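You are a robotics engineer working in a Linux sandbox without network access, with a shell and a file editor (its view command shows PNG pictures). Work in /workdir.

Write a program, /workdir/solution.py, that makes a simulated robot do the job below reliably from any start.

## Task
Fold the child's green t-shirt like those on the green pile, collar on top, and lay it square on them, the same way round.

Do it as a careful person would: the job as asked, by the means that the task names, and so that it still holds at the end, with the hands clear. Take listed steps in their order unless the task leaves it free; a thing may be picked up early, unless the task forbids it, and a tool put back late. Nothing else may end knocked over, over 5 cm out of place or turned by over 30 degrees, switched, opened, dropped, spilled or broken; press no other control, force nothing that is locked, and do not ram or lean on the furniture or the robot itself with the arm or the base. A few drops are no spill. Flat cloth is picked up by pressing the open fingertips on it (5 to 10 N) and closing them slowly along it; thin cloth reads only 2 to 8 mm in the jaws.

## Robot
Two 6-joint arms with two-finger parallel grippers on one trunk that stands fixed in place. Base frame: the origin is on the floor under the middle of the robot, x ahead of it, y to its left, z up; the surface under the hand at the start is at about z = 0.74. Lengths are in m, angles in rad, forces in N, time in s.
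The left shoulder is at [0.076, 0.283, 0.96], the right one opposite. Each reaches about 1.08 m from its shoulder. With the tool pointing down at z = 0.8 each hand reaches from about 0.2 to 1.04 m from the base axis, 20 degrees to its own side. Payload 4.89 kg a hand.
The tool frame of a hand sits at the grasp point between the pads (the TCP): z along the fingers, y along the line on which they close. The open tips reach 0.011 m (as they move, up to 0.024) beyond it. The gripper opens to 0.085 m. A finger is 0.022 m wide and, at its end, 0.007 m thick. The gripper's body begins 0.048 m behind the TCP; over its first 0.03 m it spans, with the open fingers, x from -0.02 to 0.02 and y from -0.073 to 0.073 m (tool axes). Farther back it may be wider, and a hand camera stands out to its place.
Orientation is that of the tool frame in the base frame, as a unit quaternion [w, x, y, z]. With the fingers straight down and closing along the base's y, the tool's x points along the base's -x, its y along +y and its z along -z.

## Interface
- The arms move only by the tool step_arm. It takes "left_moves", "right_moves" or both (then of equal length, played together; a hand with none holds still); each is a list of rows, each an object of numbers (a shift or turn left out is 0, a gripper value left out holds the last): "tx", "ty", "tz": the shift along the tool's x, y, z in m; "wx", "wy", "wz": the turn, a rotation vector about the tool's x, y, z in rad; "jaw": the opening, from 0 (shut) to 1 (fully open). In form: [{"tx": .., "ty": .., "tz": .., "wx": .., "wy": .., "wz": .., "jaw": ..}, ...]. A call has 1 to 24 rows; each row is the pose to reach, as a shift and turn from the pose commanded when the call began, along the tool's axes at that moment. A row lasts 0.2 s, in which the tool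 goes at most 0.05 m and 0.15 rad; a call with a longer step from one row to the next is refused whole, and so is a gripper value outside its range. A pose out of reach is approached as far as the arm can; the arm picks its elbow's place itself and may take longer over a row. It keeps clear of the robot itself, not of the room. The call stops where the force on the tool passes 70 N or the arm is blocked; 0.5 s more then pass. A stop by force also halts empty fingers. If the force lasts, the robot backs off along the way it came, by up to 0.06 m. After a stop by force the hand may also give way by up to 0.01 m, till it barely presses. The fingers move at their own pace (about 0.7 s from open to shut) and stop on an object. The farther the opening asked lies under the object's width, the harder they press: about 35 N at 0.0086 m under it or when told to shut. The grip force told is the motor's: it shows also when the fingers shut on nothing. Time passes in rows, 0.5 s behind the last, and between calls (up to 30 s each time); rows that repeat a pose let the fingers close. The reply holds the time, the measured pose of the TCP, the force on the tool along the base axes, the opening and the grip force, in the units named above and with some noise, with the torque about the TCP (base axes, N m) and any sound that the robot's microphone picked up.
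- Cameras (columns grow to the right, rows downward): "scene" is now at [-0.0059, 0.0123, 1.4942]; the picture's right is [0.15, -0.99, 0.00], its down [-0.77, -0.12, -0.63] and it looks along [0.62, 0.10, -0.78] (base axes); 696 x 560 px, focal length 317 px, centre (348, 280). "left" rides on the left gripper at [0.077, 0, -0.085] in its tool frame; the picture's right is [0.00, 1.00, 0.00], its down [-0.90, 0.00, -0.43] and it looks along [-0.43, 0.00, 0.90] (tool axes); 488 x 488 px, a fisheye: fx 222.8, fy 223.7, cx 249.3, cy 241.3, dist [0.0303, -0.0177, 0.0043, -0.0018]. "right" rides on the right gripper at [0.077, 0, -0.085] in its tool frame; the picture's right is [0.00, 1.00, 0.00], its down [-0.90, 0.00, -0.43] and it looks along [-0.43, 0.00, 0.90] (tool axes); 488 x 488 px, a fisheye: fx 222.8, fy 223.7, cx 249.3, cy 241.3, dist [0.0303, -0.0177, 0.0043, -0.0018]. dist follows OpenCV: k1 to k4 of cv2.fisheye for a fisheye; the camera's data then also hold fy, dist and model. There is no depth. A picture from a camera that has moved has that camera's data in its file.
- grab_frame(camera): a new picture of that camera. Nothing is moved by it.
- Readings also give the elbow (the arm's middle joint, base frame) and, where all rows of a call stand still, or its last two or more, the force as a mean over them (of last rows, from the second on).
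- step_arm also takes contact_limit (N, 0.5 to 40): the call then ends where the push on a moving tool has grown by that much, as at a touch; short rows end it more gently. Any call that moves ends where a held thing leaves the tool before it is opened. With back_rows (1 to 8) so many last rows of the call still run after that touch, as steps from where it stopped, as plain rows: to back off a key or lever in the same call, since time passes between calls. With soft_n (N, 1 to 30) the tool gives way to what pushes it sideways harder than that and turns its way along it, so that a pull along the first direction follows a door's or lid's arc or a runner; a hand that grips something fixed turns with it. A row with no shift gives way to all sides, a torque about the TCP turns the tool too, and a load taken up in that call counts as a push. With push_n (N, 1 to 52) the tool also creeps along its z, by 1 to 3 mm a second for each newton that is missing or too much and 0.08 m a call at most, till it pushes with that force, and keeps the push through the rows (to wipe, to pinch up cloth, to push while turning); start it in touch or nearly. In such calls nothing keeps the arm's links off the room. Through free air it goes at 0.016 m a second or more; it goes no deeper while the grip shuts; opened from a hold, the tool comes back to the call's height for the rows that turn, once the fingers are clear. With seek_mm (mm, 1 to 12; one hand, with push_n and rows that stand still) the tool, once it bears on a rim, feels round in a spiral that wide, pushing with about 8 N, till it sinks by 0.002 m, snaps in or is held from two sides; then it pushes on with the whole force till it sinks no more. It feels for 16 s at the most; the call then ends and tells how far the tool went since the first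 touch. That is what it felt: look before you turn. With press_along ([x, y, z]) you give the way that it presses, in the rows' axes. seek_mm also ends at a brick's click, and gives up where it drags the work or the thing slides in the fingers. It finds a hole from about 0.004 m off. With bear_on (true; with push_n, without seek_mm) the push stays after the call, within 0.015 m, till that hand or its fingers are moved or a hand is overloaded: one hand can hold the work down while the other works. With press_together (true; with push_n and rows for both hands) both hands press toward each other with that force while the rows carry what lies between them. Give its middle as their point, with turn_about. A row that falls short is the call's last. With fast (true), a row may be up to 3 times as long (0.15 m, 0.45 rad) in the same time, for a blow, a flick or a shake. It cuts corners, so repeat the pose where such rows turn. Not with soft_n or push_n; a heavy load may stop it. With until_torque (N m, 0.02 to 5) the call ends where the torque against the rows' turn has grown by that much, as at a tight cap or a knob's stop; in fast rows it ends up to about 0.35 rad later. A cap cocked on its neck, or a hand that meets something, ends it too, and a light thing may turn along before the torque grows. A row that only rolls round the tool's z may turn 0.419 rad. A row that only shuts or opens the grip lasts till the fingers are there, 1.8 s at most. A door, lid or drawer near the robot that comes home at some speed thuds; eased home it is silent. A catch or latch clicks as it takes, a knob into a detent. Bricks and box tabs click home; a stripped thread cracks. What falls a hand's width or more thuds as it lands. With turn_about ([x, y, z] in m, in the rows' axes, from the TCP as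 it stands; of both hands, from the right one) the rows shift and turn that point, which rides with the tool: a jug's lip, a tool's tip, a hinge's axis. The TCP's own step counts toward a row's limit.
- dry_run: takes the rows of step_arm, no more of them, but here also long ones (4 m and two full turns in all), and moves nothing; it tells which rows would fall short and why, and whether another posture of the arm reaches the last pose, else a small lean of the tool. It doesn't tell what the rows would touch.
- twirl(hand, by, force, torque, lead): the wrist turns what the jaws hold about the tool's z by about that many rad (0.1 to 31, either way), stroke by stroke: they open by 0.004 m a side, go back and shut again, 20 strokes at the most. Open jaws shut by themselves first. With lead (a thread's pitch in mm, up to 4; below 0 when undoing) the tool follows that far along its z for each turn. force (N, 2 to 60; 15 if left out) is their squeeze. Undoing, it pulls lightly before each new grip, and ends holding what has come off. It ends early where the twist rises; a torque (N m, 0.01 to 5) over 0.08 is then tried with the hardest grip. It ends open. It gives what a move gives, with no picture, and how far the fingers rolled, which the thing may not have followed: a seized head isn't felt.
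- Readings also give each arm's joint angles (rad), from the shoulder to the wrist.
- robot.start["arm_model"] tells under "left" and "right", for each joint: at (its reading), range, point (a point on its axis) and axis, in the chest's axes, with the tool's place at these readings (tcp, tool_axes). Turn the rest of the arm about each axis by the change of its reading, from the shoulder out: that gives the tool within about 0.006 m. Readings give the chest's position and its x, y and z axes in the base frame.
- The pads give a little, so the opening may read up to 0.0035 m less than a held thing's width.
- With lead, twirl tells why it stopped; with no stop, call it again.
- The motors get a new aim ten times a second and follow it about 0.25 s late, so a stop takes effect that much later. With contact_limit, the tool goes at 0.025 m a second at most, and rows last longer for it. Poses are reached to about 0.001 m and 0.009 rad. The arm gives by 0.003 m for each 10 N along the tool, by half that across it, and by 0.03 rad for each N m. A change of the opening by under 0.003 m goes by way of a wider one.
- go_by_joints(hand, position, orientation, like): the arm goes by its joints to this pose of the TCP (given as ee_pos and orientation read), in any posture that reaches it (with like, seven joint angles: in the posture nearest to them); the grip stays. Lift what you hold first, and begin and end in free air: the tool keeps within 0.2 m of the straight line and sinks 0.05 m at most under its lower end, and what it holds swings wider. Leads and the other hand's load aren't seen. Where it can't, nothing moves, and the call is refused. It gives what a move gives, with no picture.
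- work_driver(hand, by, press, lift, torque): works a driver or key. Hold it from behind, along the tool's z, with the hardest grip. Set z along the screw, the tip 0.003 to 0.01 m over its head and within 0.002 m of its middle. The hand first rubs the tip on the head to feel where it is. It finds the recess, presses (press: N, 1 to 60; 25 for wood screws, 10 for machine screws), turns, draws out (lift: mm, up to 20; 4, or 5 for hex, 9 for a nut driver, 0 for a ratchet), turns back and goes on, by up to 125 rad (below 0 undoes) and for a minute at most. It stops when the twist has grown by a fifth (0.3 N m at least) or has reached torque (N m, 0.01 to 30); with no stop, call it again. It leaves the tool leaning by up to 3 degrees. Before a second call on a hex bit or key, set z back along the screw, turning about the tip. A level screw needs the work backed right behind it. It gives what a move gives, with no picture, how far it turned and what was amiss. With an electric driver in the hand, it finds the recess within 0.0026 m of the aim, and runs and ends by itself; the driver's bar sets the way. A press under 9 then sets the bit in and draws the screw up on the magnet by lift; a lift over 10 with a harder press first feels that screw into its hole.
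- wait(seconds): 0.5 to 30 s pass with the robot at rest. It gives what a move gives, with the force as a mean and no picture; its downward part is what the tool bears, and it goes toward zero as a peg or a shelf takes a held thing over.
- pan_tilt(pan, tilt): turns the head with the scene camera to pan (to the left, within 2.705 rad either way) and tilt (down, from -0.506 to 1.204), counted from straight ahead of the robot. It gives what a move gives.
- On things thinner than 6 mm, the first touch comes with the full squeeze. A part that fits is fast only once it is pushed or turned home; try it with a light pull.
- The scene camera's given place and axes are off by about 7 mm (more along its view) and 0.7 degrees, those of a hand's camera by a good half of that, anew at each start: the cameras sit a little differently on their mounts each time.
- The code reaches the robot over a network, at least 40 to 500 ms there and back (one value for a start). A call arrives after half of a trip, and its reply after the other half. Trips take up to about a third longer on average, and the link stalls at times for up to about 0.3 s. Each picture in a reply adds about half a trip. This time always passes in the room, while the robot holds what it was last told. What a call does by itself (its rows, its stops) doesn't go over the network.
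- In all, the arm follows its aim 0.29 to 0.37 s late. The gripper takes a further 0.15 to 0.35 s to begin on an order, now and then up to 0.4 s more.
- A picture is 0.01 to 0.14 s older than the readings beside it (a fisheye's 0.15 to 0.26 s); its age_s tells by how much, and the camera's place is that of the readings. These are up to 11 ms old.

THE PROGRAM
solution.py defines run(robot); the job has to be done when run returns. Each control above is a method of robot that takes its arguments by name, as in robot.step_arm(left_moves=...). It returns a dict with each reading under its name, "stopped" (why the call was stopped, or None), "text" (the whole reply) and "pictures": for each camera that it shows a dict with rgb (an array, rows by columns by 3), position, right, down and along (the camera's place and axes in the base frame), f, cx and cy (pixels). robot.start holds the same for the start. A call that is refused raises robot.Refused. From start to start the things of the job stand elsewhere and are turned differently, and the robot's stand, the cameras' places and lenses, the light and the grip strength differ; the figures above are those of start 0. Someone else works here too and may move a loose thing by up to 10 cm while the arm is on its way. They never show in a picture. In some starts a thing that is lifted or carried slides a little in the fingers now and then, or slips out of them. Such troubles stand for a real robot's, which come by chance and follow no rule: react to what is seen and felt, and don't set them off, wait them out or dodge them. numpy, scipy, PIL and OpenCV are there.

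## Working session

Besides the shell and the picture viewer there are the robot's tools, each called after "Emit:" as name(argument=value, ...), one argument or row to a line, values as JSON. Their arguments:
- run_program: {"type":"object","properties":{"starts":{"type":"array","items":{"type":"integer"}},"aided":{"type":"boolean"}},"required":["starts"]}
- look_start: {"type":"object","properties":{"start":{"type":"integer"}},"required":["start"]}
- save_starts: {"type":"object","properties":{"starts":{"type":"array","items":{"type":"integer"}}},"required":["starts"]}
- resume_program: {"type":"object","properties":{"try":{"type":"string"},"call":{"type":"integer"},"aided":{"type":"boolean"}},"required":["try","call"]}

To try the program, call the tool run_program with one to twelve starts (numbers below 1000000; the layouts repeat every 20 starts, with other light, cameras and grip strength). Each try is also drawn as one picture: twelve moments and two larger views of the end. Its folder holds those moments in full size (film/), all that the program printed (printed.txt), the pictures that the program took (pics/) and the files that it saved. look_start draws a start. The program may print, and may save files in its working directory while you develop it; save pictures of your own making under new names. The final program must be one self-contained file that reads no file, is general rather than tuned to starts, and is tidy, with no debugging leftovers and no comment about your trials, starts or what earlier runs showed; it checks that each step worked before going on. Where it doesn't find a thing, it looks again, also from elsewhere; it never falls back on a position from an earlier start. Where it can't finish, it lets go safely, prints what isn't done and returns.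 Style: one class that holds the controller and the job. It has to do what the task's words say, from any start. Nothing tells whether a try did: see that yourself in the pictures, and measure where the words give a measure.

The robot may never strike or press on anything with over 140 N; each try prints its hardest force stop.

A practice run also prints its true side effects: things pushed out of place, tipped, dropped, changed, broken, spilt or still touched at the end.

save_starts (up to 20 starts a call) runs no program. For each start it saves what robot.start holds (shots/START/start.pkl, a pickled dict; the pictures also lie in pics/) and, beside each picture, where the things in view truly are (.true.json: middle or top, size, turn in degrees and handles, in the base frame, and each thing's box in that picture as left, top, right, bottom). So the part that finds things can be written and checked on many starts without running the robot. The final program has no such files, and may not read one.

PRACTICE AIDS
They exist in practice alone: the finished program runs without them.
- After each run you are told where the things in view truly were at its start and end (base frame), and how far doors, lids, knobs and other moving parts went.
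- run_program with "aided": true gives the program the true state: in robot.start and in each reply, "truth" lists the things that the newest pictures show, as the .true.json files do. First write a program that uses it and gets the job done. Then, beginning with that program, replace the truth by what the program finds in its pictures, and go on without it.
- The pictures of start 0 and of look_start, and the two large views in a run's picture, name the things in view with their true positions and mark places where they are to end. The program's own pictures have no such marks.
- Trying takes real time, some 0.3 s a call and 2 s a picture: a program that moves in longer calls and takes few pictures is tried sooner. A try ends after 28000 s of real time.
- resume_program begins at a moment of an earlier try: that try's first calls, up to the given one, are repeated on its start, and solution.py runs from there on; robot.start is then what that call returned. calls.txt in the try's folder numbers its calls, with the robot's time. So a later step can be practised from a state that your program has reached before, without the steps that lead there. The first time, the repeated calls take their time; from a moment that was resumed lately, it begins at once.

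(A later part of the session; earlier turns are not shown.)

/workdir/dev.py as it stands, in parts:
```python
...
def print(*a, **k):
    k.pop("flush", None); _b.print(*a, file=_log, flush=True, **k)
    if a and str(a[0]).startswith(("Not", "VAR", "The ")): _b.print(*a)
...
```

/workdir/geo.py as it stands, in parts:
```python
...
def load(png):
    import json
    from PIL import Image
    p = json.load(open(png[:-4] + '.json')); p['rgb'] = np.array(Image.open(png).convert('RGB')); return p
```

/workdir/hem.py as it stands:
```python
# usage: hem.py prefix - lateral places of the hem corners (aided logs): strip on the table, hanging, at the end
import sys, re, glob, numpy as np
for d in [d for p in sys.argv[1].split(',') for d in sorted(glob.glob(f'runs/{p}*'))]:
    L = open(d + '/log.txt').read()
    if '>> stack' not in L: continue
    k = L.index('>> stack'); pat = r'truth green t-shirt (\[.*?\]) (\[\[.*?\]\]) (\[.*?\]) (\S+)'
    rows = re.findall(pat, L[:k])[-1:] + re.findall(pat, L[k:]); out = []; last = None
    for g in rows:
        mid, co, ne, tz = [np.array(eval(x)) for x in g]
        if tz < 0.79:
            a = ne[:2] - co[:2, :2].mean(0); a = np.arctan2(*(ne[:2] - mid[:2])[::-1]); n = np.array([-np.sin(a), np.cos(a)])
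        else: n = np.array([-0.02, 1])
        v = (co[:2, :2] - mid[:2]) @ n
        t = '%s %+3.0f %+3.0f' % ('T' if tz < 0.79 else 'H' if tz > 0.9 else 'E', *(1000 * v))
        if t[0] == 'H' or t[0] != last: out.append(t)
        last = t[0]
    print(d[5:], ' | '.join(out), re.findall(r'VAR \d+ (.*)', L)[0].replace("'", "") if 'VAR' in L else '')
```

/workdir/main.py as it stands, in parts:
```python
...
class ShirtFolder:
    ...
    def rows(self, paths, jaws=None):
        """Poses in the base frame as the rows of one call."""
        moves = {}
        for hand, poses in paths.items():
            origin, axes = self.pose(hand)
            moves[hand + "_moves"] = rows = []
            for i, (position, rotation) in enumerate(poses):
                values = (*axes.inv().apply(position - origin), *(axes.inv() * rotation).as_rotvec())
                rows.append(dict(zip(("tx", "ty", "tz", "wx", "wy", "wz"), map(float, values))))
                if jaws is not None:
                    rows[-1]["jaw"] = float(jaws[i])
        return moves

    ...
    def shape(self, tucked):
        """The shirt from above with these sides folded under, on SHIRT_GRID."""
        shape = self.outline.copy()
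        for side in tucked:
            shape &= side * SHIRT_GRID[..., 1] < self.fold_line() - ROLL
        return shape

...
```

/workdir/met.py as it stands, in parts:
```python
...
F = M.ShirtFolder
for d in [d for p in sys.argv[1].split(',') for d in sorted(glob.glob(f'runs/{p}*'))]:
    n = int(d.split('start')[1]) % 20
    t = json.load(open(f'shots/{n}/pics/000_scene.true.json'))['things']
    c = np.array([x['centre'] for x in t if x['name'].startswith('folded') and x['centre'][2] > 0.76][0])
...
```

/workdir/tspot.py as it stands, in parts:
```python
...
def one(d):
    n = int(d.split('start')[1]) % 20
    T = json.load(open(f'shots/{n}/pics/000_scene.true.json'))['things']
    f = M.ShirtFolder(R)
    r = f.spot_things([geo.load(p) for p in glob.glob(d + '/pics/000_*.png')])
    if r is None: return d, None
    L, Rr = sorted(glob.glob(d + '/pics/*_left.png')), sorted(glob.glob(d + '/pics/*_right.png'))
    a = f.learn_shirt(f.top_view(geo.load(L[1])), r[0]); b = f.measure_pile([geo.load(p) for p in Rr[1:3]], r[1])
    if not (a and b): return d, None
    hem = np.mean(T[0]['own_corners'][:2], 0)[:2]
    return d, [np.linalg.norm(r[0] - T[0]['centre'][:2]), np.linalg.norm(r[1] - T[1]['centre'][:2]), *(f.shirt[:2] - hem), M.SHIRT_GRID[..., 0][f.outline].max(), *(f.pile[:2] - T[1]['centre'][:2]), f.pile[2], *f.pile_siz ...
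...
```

View /workdir/pics/d291.png

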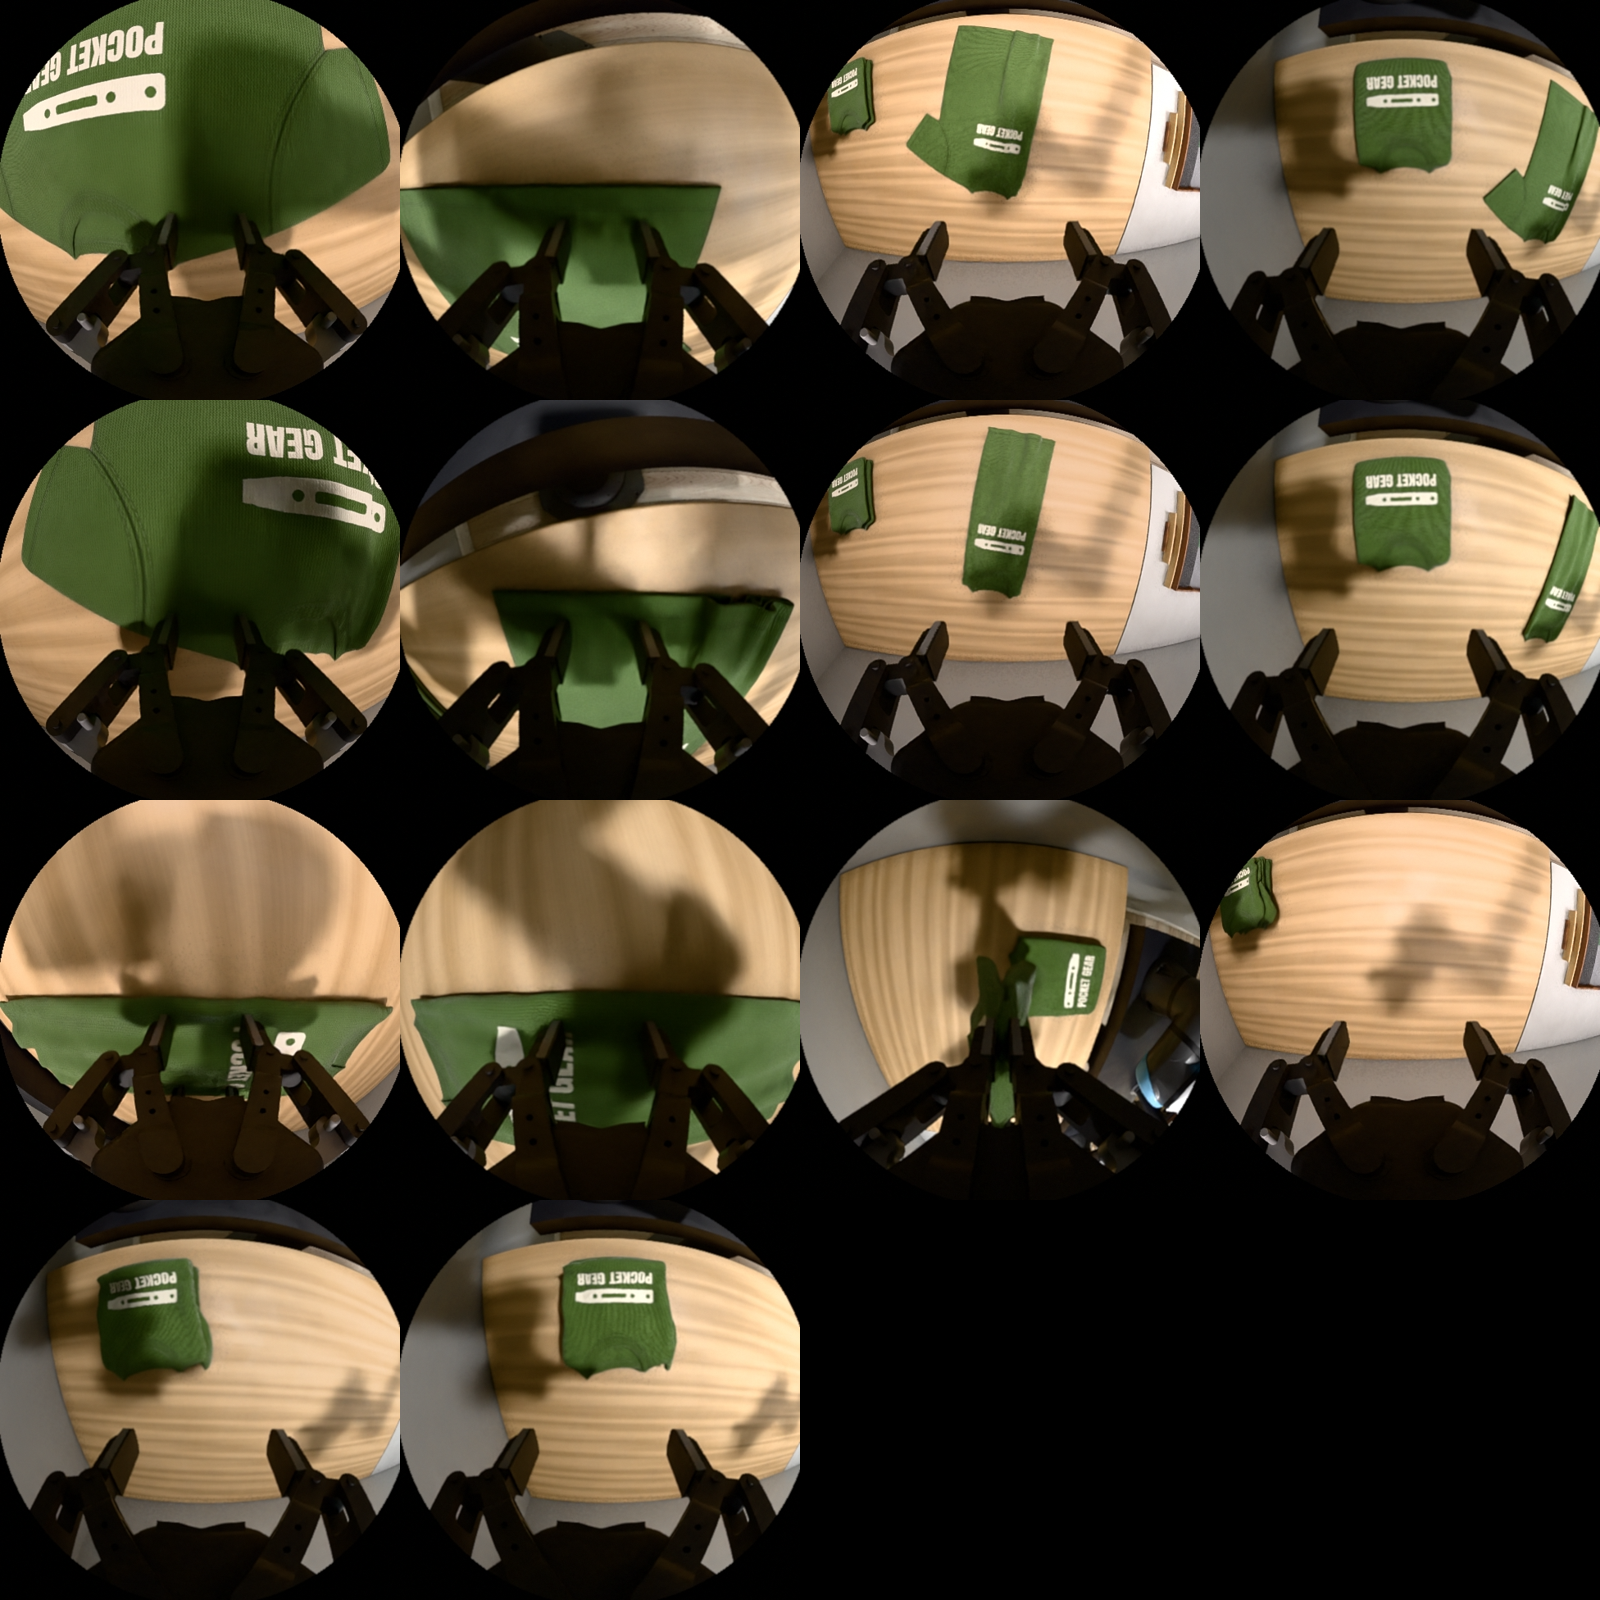

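```bash
cd /workdir; ls runs | cut -c1-3 | uniq -c | tail -14; python hem.py 016,017,018,020 2>&1 | cut -c1-200
```

```text
      1 013
     12 014
      1 015
     12 016
      1 017
     12 018
     12 019
     12 020
     12 021
     10 022
      4 023
     12 024
     12 025
     12 026
016_start120 T +22 -11 | H +40 -16 | H +38 -18 | E +45 -29 {GRIP_V: 0.046, VEE: 0.12, VEE_AFTER: 0.15, STACK_JAW: 0.5}
016_start121 T +19 -18 | H +36 -46 | H +36 -46 | E +50 -57 {GRIP_V: 0.046, VEE: 0.12, VEE_AFTER: 0.15, STACK_JAW: 0.5}
016_start122 T +32 -26 | H +27 -40 | H +30 -40 | E +47 -35 {GRIP_V: 0.046, VEE: 0.12, VEE_AFTER: 0.15, STACK_JAW: 0.65}
016_start123 T +26 -12 | H +35 -27 | H +35 -26 | E +51 -35 {GRIP_V: 0.046, VEE: 0.12, VEE_AFTER: 0.15, STACK_JAW: 0.65}
016_start124 T +32 -16 | H +47 -31 | H +47 -33 | E +51 -36 {GRIP_V: 0.037, VEE: 0.17, VEE_AFTER: 0.17, STACK_JAW: 0.5}
016_start126 T +27 -20 | H +24 -23 | H +25 -24 | E +37 -26 {GRIP_V: 0.037, VEE: 0.17, VEE_AFTER: 0.17, STACK_JAW: 0.5}
016_start127 T +14 -23 | H +15 -47 | H +15 -47 | E +15 -56 {GRIP_V: 0.037, VEE: 0.17, VEE_AFTER: 0.17, STACK_JAW: 0.65}
016_start128 T +22 -31 | H +17 -46 | H +18 -47 | E +19 -67 {GRIP_V: 0.037, VEE: 0.17, VEE_AFTER: 0.17, STACK_JAW: 0.65}
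016_start131 T +29 -11 | H  +8 -17 | H  +9 -16 | E +12 -30 {GRIP_V: 0.058, VEE: 0.0, VEE_AFTER: 0.25, STACK_JAW: 0.65}
016_start132 T +11 -26 | H +20 -29 | H +19 -31 | E +20 -43 {GRIP_V: 0.058, VEE: 0.0, VEE_AFTER: 0.25, STACK_JAW: 0.65}
016_start137 T +15 -19 | H +34 -33 | H +34 -32 | E +40 -45 {GRIP_V: 0.058, VEE: 0.0, VEE_AFTER: 0.0, STACK_JAW: 0.65}
016_start138 T +34 -30 | H +25 -52 | H +25 -51 | E +19 -65 {GRIP_V: 0.058, VEE: 0.0, VEE_AFTER: 0.0, STACK_JAW: 0.65}
018_start140 T +25 -29 | H +36 -42 | H +35 -41 | E +32 -63 {TURN_IN: 0.2, STACK_JAW: 0.5}
018_start142 T +27 -21 | H +23 -43 | H +22 -43 | E +22 -61 {TURN_IN: 0.2, STACK_JAW: 0.5}
018_start144 T +28 -26 | H +33 -40 | H +33 -39 | E +29 -54 {TURN_IN: 0.2, STACK_JAW: 0.6}
018_start145 T +11 -26 | H +31 -29 | H +31 -28 | E +30 -31 {TURN_IN: 0.15, STACK_JAW: 0.55}
018_start147 T +27 -22 | H +16 -35 | H +17 -33 | E +19 -47 {TURN_IN: 0.2, STACK_JAW: 0.6}
018_start148 T +31 -25 | H +73 -24 | H +74 -25 | E +122 -25 {TURN_IN: 0.15, STACK_JAW: 0.55}
018_start151 T +12 -32 | H +31 -40 | H +31 -41 | E +27 -41 {TURN_IN: 0.2, STACK_JAW: 0.5}
018_start152 T +34 -17 | H +22 -23 | H +19 -21 | E +27 -24 {TURN_IN: 0.2, STACK_JAW: 0.6}
018_start155 T +25 -14 | H +18 -34 | H +20 -34 | E +25 -56 {TURN_IN: 0.15, STACK_JAW: 0.55}
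018_start156 T +28 -13 | H  +3 -53 | H  +2 -54 | E  +0 -68 {TURN_IN: 0.25, STACK_JAW: 0.55}
018_start158 T +21 -21 | H +37 -39 | H +35 -39 | E +39 -50 {TURN_IN: 0.25, STACK_JAW: 0.55}
018_start159 T +27 -21 | H +46 -50 | H +45 -47 | E +67 -50 {TURN_IN: 0.25, STACK_JAW: 0.55}
020_start160 T +19  -7 | H +15 -13 | H +19 -12 | E +25 -28 {SPRING: 0.004, TURN_IN: 0.21, STACK_JAW: 0.55}
020_start162 T +20 -12 | H +25 -11 | H +25 -11 | E +42 -27 {SPRING: 0.004, TURN_IN: 0.25, STACK_JAW: 0.65}
020_start164 T +18  +4 | H +20  -5 | H +20  -5 | H +21  -5 | H +20  -6 | H +19  -7 | H +19  -7 | E +28 -16 {SPRING: 0.004, TURN_IN: 0.21, STACK_JAW: 0.55}
020_start165 T +12 -11 | H +10 -33 | H +10 -34 | E +12 -51 {SPRING: 0.0, TURN_IN: 0.3, STACK_JAW: 0.65}
020_start166 T +23 -23 | H +23 -36 | H +22 -35 | E +33 -38 {SPRING: 0.004, TURN_IN: 0.21, STACK_JAW: 0.55}
020_start170 T +23  +4 | H +16  -1 | H +17  -5 | H +17  -6 | H +17  -4 | E +22  -7 {SPRING: 0.004, TURN_IN: 0.25, STACK_JAW: 0.65}
020_start171 T +20 -27 | H +13 -33 | H +13 -32 | E +22 -25 {SPRING: 0.0, TURN_IN: 0.3, STACK_JAW: 0.65}
020_start172 T +11  -8 | E +20 -36 {SPRING: 0.004, TURN_IN: 0.21, STACK_JAW: 0.55}
020_start173 T +13 -28 | H +12 -25 | H +12 -24 | E +13 -31 {SPRING: 0.004, TURN_IN: 0.25, STACK_JAW: 0.65}
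020_start177 T +13 -26 | H +34 -21 | H +35 -20 | E +47 -24 {SPRING: 0.0, TURN_IN: 0.3, STACK_JAW: 0.65}
020_start178 T +28 -23 | H +13 -23 | H +12 -29 | E +20 -32 {SPRING: 0.0, TURN_IN: 0.3, STACK_JAW: 0.65}
020_start179 T +13 -11 | H +19 -28 | H +16 -24 | E +20 -33 {SPRING: 0.004, TURN_IN: 0.25, STACK_JAW: 0.65}
```

```bash
cd /workdir; cat > strips.py <<'E'
# usage: strips.py out prefix - hem end after both tucks, from the survey picture, contrast raised
import sys, glob, json, geo, cv2, numpy as np, main as M
from PIL import Image
F = M.ShirtFolder; ims = []
for d in [d for p in sys.argv[2].split(',') for d in sorted(glob.glob(f'runs/{p}*'))]:
    n = int(d.split('start')[1]) % 20
    T = json.load(open(f'shots/{n}/pics/000_scene.true.json'))['things']; c = T[0]['centre']
    fs = [f for f in sorted(glob.glob(d + '/pics/*_left.png')) if json.load(open(f[:-3] + 'json'))['position'][2] > 1.1]
    f = fs[-2]
    im = geo.top(geo.load(f), 0.745, c[0] - 0.27, c[0] + 0.25, c[1] - 0.14, c[1] + 0.14, 0.0014).copy()[:370, :200]
    g = im[..., 1].astype('f4'); g = g / (cv2.GaussianBlur(g, (0, 0), 7) + 1)
    im = np.dstack([np.clip(128 + (g - 1) * 700, 0, 255).astype('u1')] * 3).copy()
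    cv2.putText(im, d[-3:], (4, 14), 0, 0.5, (255, 0, 0)); ims.append(im)
while len(ims) % 8: ims.append(np.zeros_like(ims[0]))
Image.fromarray(np.vstack([np.hstack(ims[i:i + 8]) for i in range(0, len(ims), 8)])).save(sys.argv[1])
E
python strips.py pics/strips.png 025,026
```

```text
(no output)
```

View /workdir/pics/strips.png

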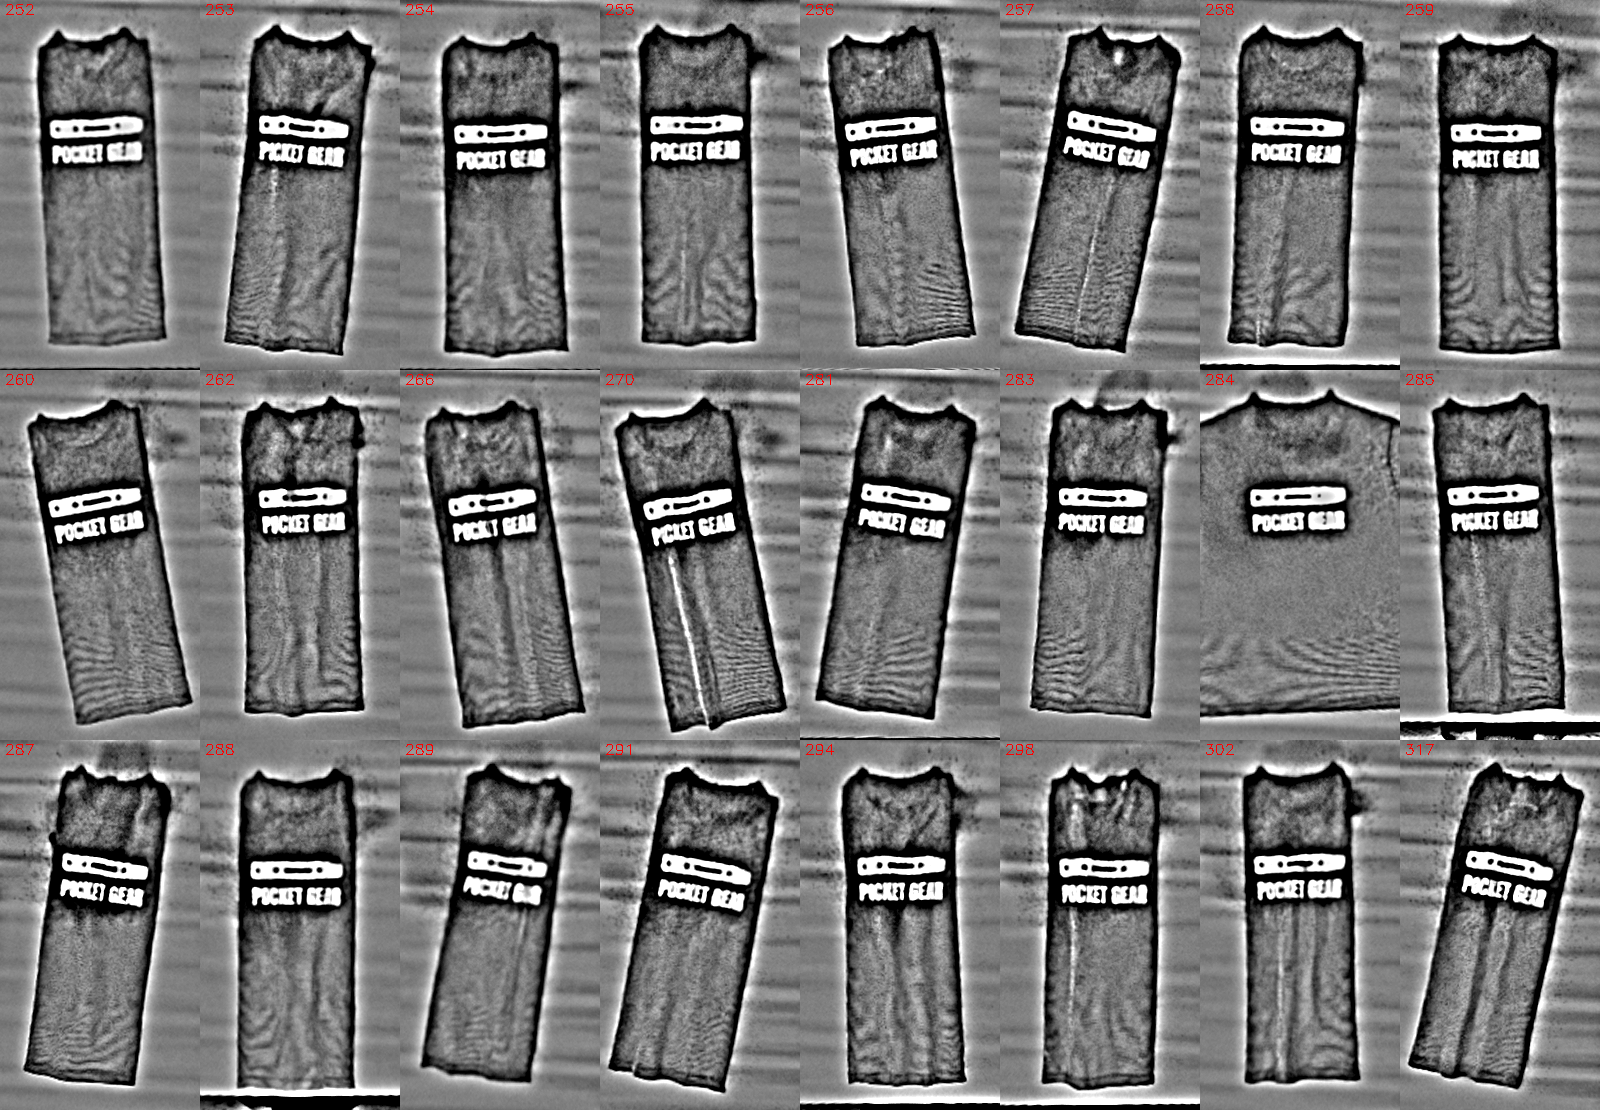

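```bash
cd /workdir; ls shots | wc -l; cat > col.py <<'E'
import glob, sys, numpy as np, cv2, geo, main as M
from multiprocessing import Pool
from scipy import ndimage
F = M.ShirtFolder
def one(f):
    p = geo.load(f); rgb = cv2.GaussianBlur(np.asarray(p['rgb'], 'f4'), (0, 0), 0.7)
    level = rgb[..., 1] + 1; red, blue = rgb[..., 0] / level, rgb[..., 2] / level
    wood = (red > 1.05) & (blue < 0.8) & (level > 60)
    if wood.sum() < 500: return f, 0, 0, 0, 0, 0, 0
    wr = np.median(red[wood]); wl = np.median(level[wood])
    cloth = (red < 0.84 * wr) & (blue < 0.72) & (level > 12)
    sure = ndimage.binary_erosion(cloth & (red < 0.92), iterations=4)
    if sure.sum() < 300: return f, wr, wl, 0, 0, 0, 0
    core = ndimage.binary_erosion(cloth, iterations=2)
    return f, wr, wl, np.percentile(rgb[..., 0][sure], 99.9), np.median(red[sure]), (core & (rgb[..., 0] > 200)).sum(), np.percentile(rgb[..., 0][core & (rgb[..., 0] > 200)], 1) if (core & (rgb[..., 0] > 200)).sum() > 50 else 0
if __name__ == '__main__':
    fs = sorted(glob.glob('shots/*/pics/*.png') + glob.glob('runs/02[3-6]*/pics/*.png'))
    with Pool(4) as P: R = P.map(one, fs, 20)
    A = np.array([r[1:] for r in R]); print(len(R))
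    ok = A[:, 2] > 0
    print('wood red', np.percentile(A[ok, 0], [0, 1, 50, 99, 100])); print('wood level', np.percentile(A[ok, 1], [0, 1, 50, 99, 100]))
    print('cloth max R', np.percentile(A[ok, 2], [50, 90, 99, 100])); print('cloth red', np.percentile(A[ok, 3], [0, 1, 50, 99, 100]))
    for r in sorted(R, key=lambda r: -r[5])[:25]: print(r[0], np.round(r[1:], 2))
    print()
    for r in sorted(R, key=lambda r: -r[3])[:10]: print(r[0], np.round(r[1:], 2))
E
python col.py
```

```text
20
963
wood red [1.13979816 1.16286981 1.24380744 1.35804856 1.38255441]
wood level [ 80.94239807 100.83100586 150.70198059 199.73952637 209.73379517]
cloth max R [116.26174164 143.59429932 169.43171997 190.13192749]
cloth red [0.68750912 0.71770558 0.81025869 0.89960997 0.90921938]
runs/026_start284/pics/019_left.png [1.2100e+00 1.5877e+02 1.5417e+02 8.5000e-01 4.1280e+03 2.5358e+02]
runs/026_start284/pics/065_left.png [1.2100e+00 1.6158e+02 1.5284e+02 8.5000e-01 3.8460e+03 2.5360e+02]
runs/026_start284/pics/026_left.png [1.2300e+00 1.5945e+02 1.4900e+02 8.5000e-01 3.6200e+03 2.5378e+02]
runs/026_start284/pics/057_left.png [1.2100e+00 1.5967e+02 1.5191e+02 8.5000e-01 3.3840e+03 2.5369e+02]
runs/026_start284/pics/044_left.png [1.2200e+00 1.5966e+02 1.4830e+02 8.5000e-01 1.2990e+03 2.5399e+02]
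runs/026_start284/pics/031_left.png [1.2000e+00 1.6283e+02 1.4785e+02 8.5000e-01 8.6200e+02 2.5402e+02]
runs/026_start284/pics/052_left.png [  1.23 160.06 141.92   0.85  11.     0.  ]
runs/025_start260/pics/023_right.png [  1.25 182.11 190.13   0.89   7.     0.  ]
runs/023_start212/pics/000_left.png [  1.23 179.74 118.71   0.83   0.     0.  ]
runs/023_start212/pics/000_right.png [  1.27 162.17 112.01   0.85   0.     0.  ]
runs/023_start212/pics/000_scene.png [  1.24 129.86 102.95   0.83   0.     0.  ]
runs/023_start212/pics/005_left.png [  1.23 167.04 113.91   0.82   0.     0.  ]
runs/023_start212/pics/006_right.png [  1.26 181.52 147.25   0.85   0.     0.  ]
runs/023_start212/pics/012_left.png [  1.24 159.35 117.15   0.81   0.     0.  ]
runs/023_start212/pics/013_right.png [  1.27 158.13 112.55   0.84   0.     0.  ]
runs/023_start212/pics/019_left.png [  1.24 165.54 120.38   0.82   0.     0.  ]
runs/023_start212/pics/020_right.png [  1.26 166.38 125.73   0.85   0.     0.  ]
runs/023_start212/pics/024_right.png [  1.27 154.51 120.93   0.85   0.     0.  ]
runs/023_start214/pics/000_left.png [  1.22 142.4   98.24   0.8    0.     0.  ]
runs/023_start214/pics/000_right.png [  1.25 151.21 110.26   0.8    0.     0.  ]
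runs/023_start214/pics/000_scene.png [  1.23 137.94 104.6    0.78   0.     0.  ]
runs/023_start214/pics/005_left.png [  1.23 151.45  98.91   0.78   0.     0.  ]
runs/023_start214/pics/006_right.png [  1.25 147.08 109.09   0.79   0.     0.  ]
runs/023_start214/pics/013_left.png [  1.24 151.96 103.74   0.75   0.     0.  ]
runs/023_start214/pics/014_right.png [  1.26 136.02  96.03   0.78   0.     0.  ]

runs/025_start260/pics/023_right.png [  1.25 182.11 190.13   0.89   7.     0.  ]
runs/025_start260/pics/058_right.png [  1.25 185.69 179.89   0.89   0.     0.  ]
runs/024_start242/pics/050_left.png [  1.18 201.64 178.98   0.8    0.     0.  ]
runs/025_start253/pics/060_right.png [  1.21 180.31 177.1    0.81   0.     0.  ]
runs/025_start252/pics/012_left.png [  1.24 192.87 176.38   0.88   0.     0.  ]
runs/025_start260/pics/000_right.png [  1.24 184.41 174.08   0.88   0.     0.  ]
runs/024_start242/pics/033_left.png [  1.18 202.13 173.56   0.79   0.     0.  ]
runs/025_start260/pics/006_right.png [  1.26 182.5  172.66   0.88   0.     0.  ]
runs/023_start219/pics/025_right.png [  1.26 166.16 171.46   0.84   0.     0.  ]
runs/025_start253/pics/006_right.png [  1.22 182.43 169.97   0.81   0.     0.  ]
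```

```bash
cd /workdir; cat > col2.py <<'E'
import glob, sys, numpy as np, cv2, geo, main as M
from multiprocessing import Pool
from scipy import ndimage
def one(f):
    p = geo.load(f); rgb = cv2.GaussianBlur(np.asarray(p['rgb'], 'f4'), (0, 0), 0.7)
    if p['position'][2] < 1.05: return None
    level = rgb[..., 1] + 1; red, blue = rgb[..., 0] / level, rgb[..., 2] / level
    wood = (red > 1.05) & (blue < 0.8) & (level > 60)
    if wood.sum() < 500: return None
    wr = np.median(red[wood]); wb = np.median(blue[wood])
    cloth = (red < 0.84 * wr) & (blue < 0.72) & (level > 12) & (rgb[..., 0] < 235)
    solid = ndimage.binary_erosion(ndimage.binary_fill_holes(ndimage.binary_closing(cloth, np.ones((5, 5)))), iterations=6)
    if solid.sum() < 1000: return None
    base = ndimage.median_filter(level[::4, ::4], 13); base = cv2.resize(base, level.shape[::-1])
    pr = ndimage.binary_erosion(solid & (level > 1.45 * base)); cl = ndimage.binary_erosion(solid & (level < 1.1 * base), iterations=2)
    if pr.sum() < 40: return None
    return f, wr, wb, np.median(red[cl]), np.percentile(red[cl], 99.5), np.median(blue[cl]), np.percentile(blue[cl], 99.5), np.median(red[pr]), np.median(blue[pr]), np.percentile(blue[pr], 10), cloth[pr].mean()
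if __name__ == '__main__':
    fs = sorted(glob.glob('shots/*/pics/*.png') + glob.glob('runs/02[3-6]*/pics/*.png'))
    with Pool(4) as P: R = [r for r in P.map(one, fs, 20) if r]
    np.set_printoptions(precision=3, suppress=True, linewidth=200)
    A = np.array([r[1:] for r in R]); print(len(R)); np.save('col2.npy', A)
    print('wr wb | cloth red, 99.5 | cloth blue, 99.5 | print red, blue, blue10, lost'); print(np.percentile(A, [0, 1, 50, 99, 100], axis=0))
    for r in sorted(R, key=lambda r: -r[-1])[:12]: print(r[0], np.array(r[1:]))
    print()
    for r in sorted(R, key=lambda r: -r[6])[:8]: print(r[0], np.array(r[1:]))
    print('cloth99.5 - wb', np.percentile(A[:, 5] - A[:, 1], [0, 1, 50, 99, 100])); print('print10 - wb', np.percentile(A[:, 8] - A[:, 1], [0, 1, 50, 99, 100]))
    print('cloth99.5 - cb', np.percentile(A[:, 5] - A[:, 4], [0, 1, 50, 99, 100])); print('print10 - cb', np.percentile(A[:, 8] - A[:, 4], [0, 1, 50, 99, 100]))
    print('cloth99.5 red / wr', np.percentile(A[:, 3] / A[:, 0], [0, 1, 50, 99, 100]))
E
python col2.py
```

```text
753
wr wb | cloth red, 99.5 | cloth blue, 99.5 | print red, blue, blue10, lost
[[1.14  0.602 0.688 0.758 0.064 0.363 0.732 0.333 0.248 0.   ]
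 [1.163 0.631 0.728 0.773 0.109 0.391 0.801 0.393 0.313 0.   ]
 [1.244 0.692 0.811 0.863 0.434 0.544 1.044 0.839 0.809 0.   ]
 [1.358 0.748 0.913 1.112 0.547 0.68  1.143 0.911 0.888 1.   ]
 [1.372 0.758 0.938 1.215 0.568 0.723 1.179 0.955 0.902 1.   ]]
runs/024_start244/pics/082_left.png [1.273 0.675 0.855 0.931 0.114 0.388 0.849 0.335 0.289 1.   ]
runs/024_start246/pics/075_left.png [1.178 0.716 0.743 0.837 0.21  0.469 0.761 0.402 0.374 1.   ]
runs/024_start247/pics/087_left.png [1.2   0.704 0.778 0.873 0.201 0.458 0.817 0.531 0.43  1.   ]
runs/024_start251/pics/083_left.png [1.251 0.698 0.898 1.003 0.155 0.429 0.865 0.467 0.425 1.   ]
runs/025_start255/pics/083_left.png [1.253 0.669 0.801 0.932 0.064 0.363 0.836 0.337 0.248 1.   ]
runs/025_start257/pics/084_left.png [1.254 0.721 0.793 0.952 0.153 0.425 0.816 0.443 0.39  1.   ]
runs/025_start259/pics/083_left.png [1.258 0.688 0.779 0.888 0.118 0.375 0.801 0.333 0.283 1.   ]
runs/026_start287/pics/085_left.png [1.251 0.708 0.863 0.944 0.206 0.524 0.836 0.44  0.36  1.   ]
runs/026_start302/pics/082_left.png [1.242 0.726 0.748 0.846 0.129 0.517 0.803 0.428 0.395 1.   ]
runs/025_start262/pics/085_left.png [1.216 0.713 0.742 0.874 0.174 0.505 0.788 0.457 0.412 0.93 ]
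runs/024_start242/pics/075_left.png [1.179 0.704 0.773 0.842 0.291 0.515 0.766 0.475 0.439 0.846]
runs/024_start243/pics/083_left.png [1.221 0.705 0.78  0.884 0.18  0.466 0.808 0.451 0.388 0.833]

runs/024_start246/pics/000_scene.png [1.223 0.672 0.776 0.812 0.411 0.723 1.024 0.848 0.825 0.   ]
runs/024_start245/pics/000_scene.png [1.217 0.7   0.764 0.781 0.499 0.723 1.01  0.862 0.728 0.061]
runs/024_start251/pics/000_scene.png [1.163 0.72  0.802 0.833 0.454 0.709 1.018 0.815 0.793 0.   ]
runs/026_start291/pics/070_right.png [1.221 0.703 0.765 0.92  0.428 0.703 0.796 0.561 0.465 0.551]
runs/025_start256/pics/083_right.png [1.203 0.716 0.782 1.051 0.349 0.692 1.026 0.852 0.802 0.   ]
runs/024_start247/pics/088_right.png [1.23  0.697 0.789 1.074 0.229 0.691 1.056 0.832 0.777 0.   ]
runs/025_start259/pics/000_scene.png [1.244 0.676 0.787 0.811 0.366 0.686 1.045 0.83  0.802 0.   ]
shots/15/pics/000_scene.png [1.24  0.687 0.79  0.828 0.359 0.683 1.048 0.831 0.804 0.   ]
cloth99.5 - wb [-0.33  -0.292 -0.146 -0.024  0.051]
print10 - wb [-0.421 -0.348  0.119  0.171  0.194]
cloth99.5 - cb [0.02  0.027 0.107 0.409 0.558]
print10 - cb [-0.05   0.006  0.362  0.574  0.685]
cloth99.5 red / wr [0.637 0.655 0.693 0.885 0.905]
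```

```bash
cd /workdir; cat > col3.py <<'E'
import glob, numpy as np, geo, main as M, re
from multiprocessing import Pool
from scipy import ndimage
import cv2
F = M.ShirtFolder
def one(f):
    p = geo.load(f)
    if p['position'][2] < 1.05: return None
    rgb = cv2.GaussianBlur(np.asarray(p['rgb'], 'f4'), (0, 0), 0.7)
    level = rgb[..., 1] + 1; red, blue = rgb[..., 0] / level, rgb[..., 2] / level
    wood = (red > 1.05) & (blue < 0.8) & (level > 60)
    wr = np.median(red[wood]); wb = np.median(blue[wood])
    cloth = (red < 0.84 * wr) & (blue < 0.72) & (level > 12) & (rgb[..., 0] < 235)
    solid = ndimage.binary_erosion(ndimage.binary_fill_holes(ndimage.binary_closing(cloth, np.ones((5, 5)))), iterations=6)
    base = ndimage.median_filter(level[::4, ::4], 13); base = cv2.resize(base, level.shape[::-1])
    pr = solid & (level > 1.4 * base); cl = ndimage.binary_erosion(solid & (level < 1.1 * base), iterations=2)
    if pr.sum() < 150: return None
    return f, wr, wb, np.median(red[cl]), np.median(blue[cl]), np.percentile(blue[cl], 99.5), np.median(red[pr]), np.median(blue[pr]), np.percentile(blue[pr], 10), np.median(level[pr]), cloth[pr].mean()
if __name__ == '__main__':
    fs = [f for f in sorted(glob.glob('runs/02[3-6]*/pics/*.png')) if 'scene' not in f and 3 < int(f.split('/')[-1][:3]) < 27]
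    with Pool(4) as P: R = [r for r in P.map(one, fs, 20) if r]
    np.set_printoptions(precision=3, suppress=True, linewidth=200)
    A = np.array([r[1:] for r in R]); print(len(R))
    print('wr wb | cloth red, blue, 99.5 | print red, blue, blue10, level, lost'); print(np.percentile(A, [0, 1, 50, 99, 100], axis=0))
    for r in sorted(R, key=lambda r: -r[-1])[:16]: print(r[0], np.array(r[1:]))
    print()
    for r in sorted(R, key=lambda r: -r[5])[:5]: print(r[0], np.array(r[1:]))
E
python col3.py
```

```text
273
wr wb | cloth red, blue, 99.5 | print red, blue, blue10, level, lost
[[  1.161   0.622   0.717   0.287   0.406   0.97    0.694   0.347  81.283   0.   ]
 [  1.165   0.633   0.737   0.312   0.445   0.976   0.74    0.4    92.771   0.   ]
 [  1.25    0.685   0.813   0.447   0.561   1.045   0.83    0.764 187.319   0.038]
 [  1.358   0.747   0.909   0.54    0.628   1.14    0.904   0.86  244.      0.235]
 [  1.369   0.754   0.921   0.552   0.639   1.164   0.938   0.864 255.076   0.275]]
runs/024_start251/pics/006_right.png [  1.249   0.669   0.842   0.477   0.573   1.043   0.761   0.585 122.05    0.275]
runs/025_start255/pics/006_right.png [  1.292   0.645   0.865   0.405   0.523   1.094   0.736   0.636 114.898   0.253]
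runs/026_start302/pics/018_left.png [  1.252   0.709   0.817   0.498   0.563   1.029   0.85    0.521 196.167   0.237]
runs/026_start281/pics/006_right.png [ 1.267  0.633  0.82   0.359  0.501  1.065  0.717  0.613 92.121  0.235]
runs/026_start284/pics/005_left.png [  1.237   0.646   0.846   0.357   0.438   1.018   0.768   0.662 225.749   0.234]
runs/025_start255/pics/018_left.png [  1.259   0.656   0.833   0.386   0.473   1.056   0.763   0.534 153.932   0.231]
runs/026_start284/pics/006_right.png [ 1.231  0.661  0.796  0.405  0.531  1.035  0.753  0.656 84.993  0.225]
runs/026_start298/pics/013_right.png [  1.364   0.65    0.907   0.339   0.455   1.145   0.793   0.347 172.513   0.224]
runs/026_start288/pics/014_right.png [  1.329   0.669   0.878   0.435   0.537   1.022   0.829   0.497 234.897   0.209]
runs/025_start262/pics/019_left.png [  1.223   0.69    0.801   0.494   0.558   1.018   0.839   0.521 202.046   0.209]
runs/024_start241/pics/006_right.png [ 1.281  0.672  0.828  0.428  0.562  1.088  0.772  0.614 81.283  0.19 ]
runs/023_start230/pics/006_right.png [  1.321   0.679   0.887   0.494   0.563   1.117   0.776   0.574 117.73    0.188]
runs/023_start230/pics/014_right.png [  1.331   0.67    0.884   0.436   0.513   1.109   0.819   0.368 204.45    0.186]
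runs/026_start294/pics/006_right.png [  1.306   0.65    0.877   0.453   0.554   1.095   0.77    0.673 119.414   0.184]
runs/026_start298/pics/018_left.png [  1.301   0.67    0.861   0.422   0.501   1.084   0.788   0.468 159.827   0.178]
runs/024_start244/pics/006_right.png [  1.261   0.648   0.835   0.406   0.54    1.069   0.758   0.678 109.005   0.177]

runs/023_start214/pics/025_right.png [  1.252   0.734   0.799   0.525   0.639   1.048   0.904   0.86  209.216   0.   ]
runs/023_start219/pics/025_right.png [  1.255   0.71    0.843   0.544   0.638   1.007   0.882   0.838 243.747   0.   ]
runs/025_start253/pics/024_right.png [  1.217   0.702   0.815   0.522   0.629   1.023   0.865   0.83  231.767   0.   ]
runs/026_start291/pics/006_right.png [  1.206   0.725   0.772   0.524   0.628   1.018   0.841   0.772 120.338   0.044]
runs/023_start219/pics/020_right.png [  1.26    0.709   0.839   0.548   0.626   1.043   0.865   0.811 212.753   0.037]
```

```bash
cd /workdir; cat replay.py; echo ------; cat replay2.py; echo -----; cat tspot.py; echo ----; cat geo.py; head -30 runs/026_start281/calls.txt | cut -c1-200; cat runs/026_start281/pics/006_right.json
```

```text
# offline replay of shirt_still_there on logged runs, also with the remembered shirt shifted
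import sys, glob, re, numpy as np, geo, inspect, textwrap
from scipy import ndimage
import main as M
from multiprocessing import Pool
class R: start = {}
src = textwrap.dedent(inspect.getsource(M.ShirtFolder.shirt_still_there)).replace("return fault * CELL ** 2 < 0.0006", "return int(fault)")
ns = {}; exec(src, M.__dict__, ns)
def arr(s): return np.array([float(x) for x in s.split()])
def cases(d):
    L = open(d + '/log.txt').read().split('\n')
    pics = sorted(glob.glob(d + '/pics/*.png')); pics = [p for p in pics if '/000_' not in p]
    k = 0; st = None; recent = {}; first = None; out = []; seen = None
    for l in L:
        if re.match(r'\s+#\d+ pic', l):
            cam = l.split()[-1]; recent[cam] = pics[k]; assert cam in pics[k]; k += 1
        if l.startswith('<< learn_shirt -> True'): seen = first = recent['left']
        if l.startswith('<< survey'): seen = recent['left']
        m = re.search(r'shirt \[(.*?)\] (set\(\)|\{.*?\}) pile \[(.*?)\] \[(.*?)\] (\S+)', l)
        if m: st = (arr(m[1]), eval(m[2]), arr(m[3]), arr(m[4]), float(m[5]))
        if l.startswith('<< shirt_still_there'): out.append((d, first, st, dict(recent), seen))
    return out
def one(c):
    d, first, st, recent, seen = c
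    f = M.ShirtFolder(R)
    v = f.top_view(geo.load(first)); pc = f.pieces(v['cloth'])[0]
    assert f.learn_shirt(v, M.TABLE_GRID[pc].mean(0))
    f.shirt, f.tucked, f.pile, f.pile_size, f.pile_top = st
    lying = f.piece_near(f.top_view(geo.load(seen)), f.shirt_centre())
    views = {h: f.top_view(geo.load(recent[h])) for h in M.HANDS}
    f.picture = lambda h: h; f.top_view = lambda h: views[h]
    out = []
    for sh in ((0, 0), (15, 0), (-15, 0), (0, 15), (0, -15), (25, 0), (-25, 0)):
        f.lying = np.roll(lying, sh, (0, 1)); f.shirt = st[0] + (sh[0] * M.CELL, sh[1] * M.CELL, 0)
        out.append(ns['shirt_still_there'](f))
    return d, len(st[1]), out
if __name__ == '__main__':
    cs = [c for p in sys.argv[1].split(',') for d in sorted(glob.glob(f'runs/{p}*')) for c in cases(d)]
    res = Pool(2).map(one, cs)
    for n in range(3):
        a = np.array([r[2] for r in res if r[1] == n])
        print(n, 'unmoved top', np.sort(a[:, 0])[-5:], 'share detected when shifted', (a[:, 1:] >= 150).mean(0).round(2))
------
import sys, glob, re, numpy as np, geo
import main as M
from multiprocessing import Pool
class R: start = {}
def arr(s): return np.array([float(x) for x in s.split()])
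def one(d):
    L = open(d + '/log.txt').read().split('\n')
    pics = [p for p in sorted(glob.glob(d + '/pics/*.png')) if '/000_' not in p]
    k = 0; rights = []; f = M.ShirtFolder(R)
    for l in L:
        if re.match(r'\s+#\d+ pic', l):
            if 'right' in pics[k]: rights.append(pics[k])
            k += 1
        m = re.search(r'shirt \[(.*?)\] (set\(\)|\{.*?\}) pile \[(.*?)\] \[(.*?)\] (\S+)', l)
        if m: pile = arr(m[3])
        m = re.search(r'step.*?\| l \[(.*?)\]', l)
        if m: left = arr(m[1])
        if l.startswith('<< pile_moved'): break
    else: return d, None
    assert f.measure_pile([geo.load(p) for p in rights[:2]], pile[:2])
    hands = f.to_place(pile, left[:2])[0]
    before = f.to_place(pile, M.TABLE_GRID)[..., 0] < hands - 0.06
    v = [f.top_view(geo.load(rights[-1]), f.pile_top)]
    return d, f.fit(v, f.pile_shape, pile, before) - pile
if __name__ == '__main__':
    res = [r for r in Pool(2).map(one, [d for p in sys.argv[1].split(',') for d in sorted(glob.glob(f'runs/{p}*'))]) if r[1] is not None]
    a = np.array([r[1] for r in res]); np.set_printoptions(precision=4, suppress=True)
    print(len(a), 'mean', a.mean(0), 'sd', a.std(0), 'max', np.abs(a).max(0), np.sort(np.linalg.norm(a[:, :2], axis=1))[-6:])
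-----
import sys, glob, json, numpy as np, geo, main as M
from multiprocessing import Pool
class R: start = {}
def one(d):
    n = int(d.split('start')[1]) % 20
    T = json.load(open(f'shots/{n}/pics/000_scene.true.json'))['things']
    f = M.ShirtFolder(R)
    r = f.spot_things([geo.load(p) for p in glob.glob(d + '/pics/000_*.png')])
    if r is None: return d, None
    L, Rr = sorted(glob.glob(d + '/pics/*_left.png')), sorted(glob.glob(d + '/pics/*_right.png'))
    a = f.learn_shirt(f.top_view(geo.load(L[1])), r[0]); b = f.measure_pile([geo.load(p) for p in Rr[1:3]], r[1])
    if not (a and b): return d, None
    hem = np.mean(T[0]['own_corners'][:2], 0)[:2]
    return d, [np.linalg.norm(r[0] - T[0]['centre'][:2]), np.linalg.norm(r[1] - T[1]['centre'][:2]), *(f.shirt[:2] - hem), M.SHIRT_GRID[..., 0][f.outline].max(), *(f.pile[:2] - T[1]['centre'][:2]), f.pile[2], *f.pile_size, f.pile_top]
if __name__ == '__main__':
    res = Pool(2).map(one, [d for p in sys.argv[1].split(',') for d in sorted(glob.glob(f'runs/{p}*'))])
    print('failed', [d for d, r in res if r is None]); a = np.array([r for d, r in res if r is not None]); np.set_printoptions(precision=3, suppress=True, linewidth=200)
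    print(len(a), 'rough shirt, rough pile, hem dx dy, length, pile dx dy yaw L W top'); print(a.min(0)); print(a.mean(0)); print(a.max(0))
----
import numpy as np, cv2
def project(p, P):
    d = P - np.asarray(p['position'])
    x, y, z = d @ np.asarray(p['right']), d @ np.asarray(p['down']), d @ np.asarray(p['along'])
    if p.get('model') == 'fisheye':
        r = np.hypot(x, y) + 1e-12
        th = np.arctan2(r, z); k = p['dist']
        td = th * (1 + k[0]*th**2 + k[1]*th**4 + k[2]*th**6 + k[3]*th**8)
        u, v = p['cx'] + p['f']*td*x/r, p['cy'] + p['fy']*td*y/r
        bad = th > 1.2
    else:
        u, v = p['cx'] + p['f']*x/z, p['cy'] + p['f']*y/z
        bad = z < 0.01
    return np.where(bad, -99, u), np.where(bad, -99, v)
def top(p, z=0.742, x0=0.25, x1=1.0, y0=-0.65, y1=0.5, res=0.001):
    xs = np.arange(x1, x0, -res); ys = np.arange(y1, y0, -res)
    X, Y = np.meshgrid(xs, ys, indexing='ij')
    u, v = project(p, np.stack([X, Y, np.full_like(X, z)], -1))
    return cv2.remap(np.ascontiguousarray(p['rgb']), u.astype('f4'), v.astype('f4'), cv2.INTER_CUBIC)
def load(png):
    import json
    from PIL import Image
    p = json.load(open(png[:-4] + '.json')); p['rgb'] = np.array(Image.open(png).convert('RGB')); return p
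1 0.3 s dry_run
2 4.7 s step_arm
3 5.9 s wait
4 6.1 s grab_frame
5 6.5 s grab_frame
6 6.9 s dry_run
7 10.3 s step_arm
8 13.7 s step_arm
9 14.9 s wait
10 15.1 s grab_frame
11 15.4 s grab_frame
12 15.8 s dry_run
13 19.2 s step_arm
14 20.4 s wait
15 20.6 s grab_frame
16 20.9 s grab_frame
17 21.2 s dry_run
18 22.8 s step_arm
19 24.0 s wait
20 24.2 s grab_frame
21 25.1 s dry_run
22 29.5 s step_arm
23 31.3 s step_arm
24 31.5 s grab_frame
25 31.9 s grab_frame
26 35.0 s step_arm
27 39.6 s step_arm
28 41.5 s step_arm
29 43.3 s step_arm
30 43.5 s dry_run
{"position": [0.4027, -0.3787, 1.1199], "right": [-0.9995, 0.0304, -0.0043], "down": [0.0255, 0.9016, 0.432], "along": [0.0169, 0.4317, -0.9019], "f": 222.8, "cx": 249.3, "cy": 241.3, "fy": 223.7, "dist": [0.0303, -0.0177, 0.0043, -0.0018], "model": "fisheye", "age_s": 0.234}
```

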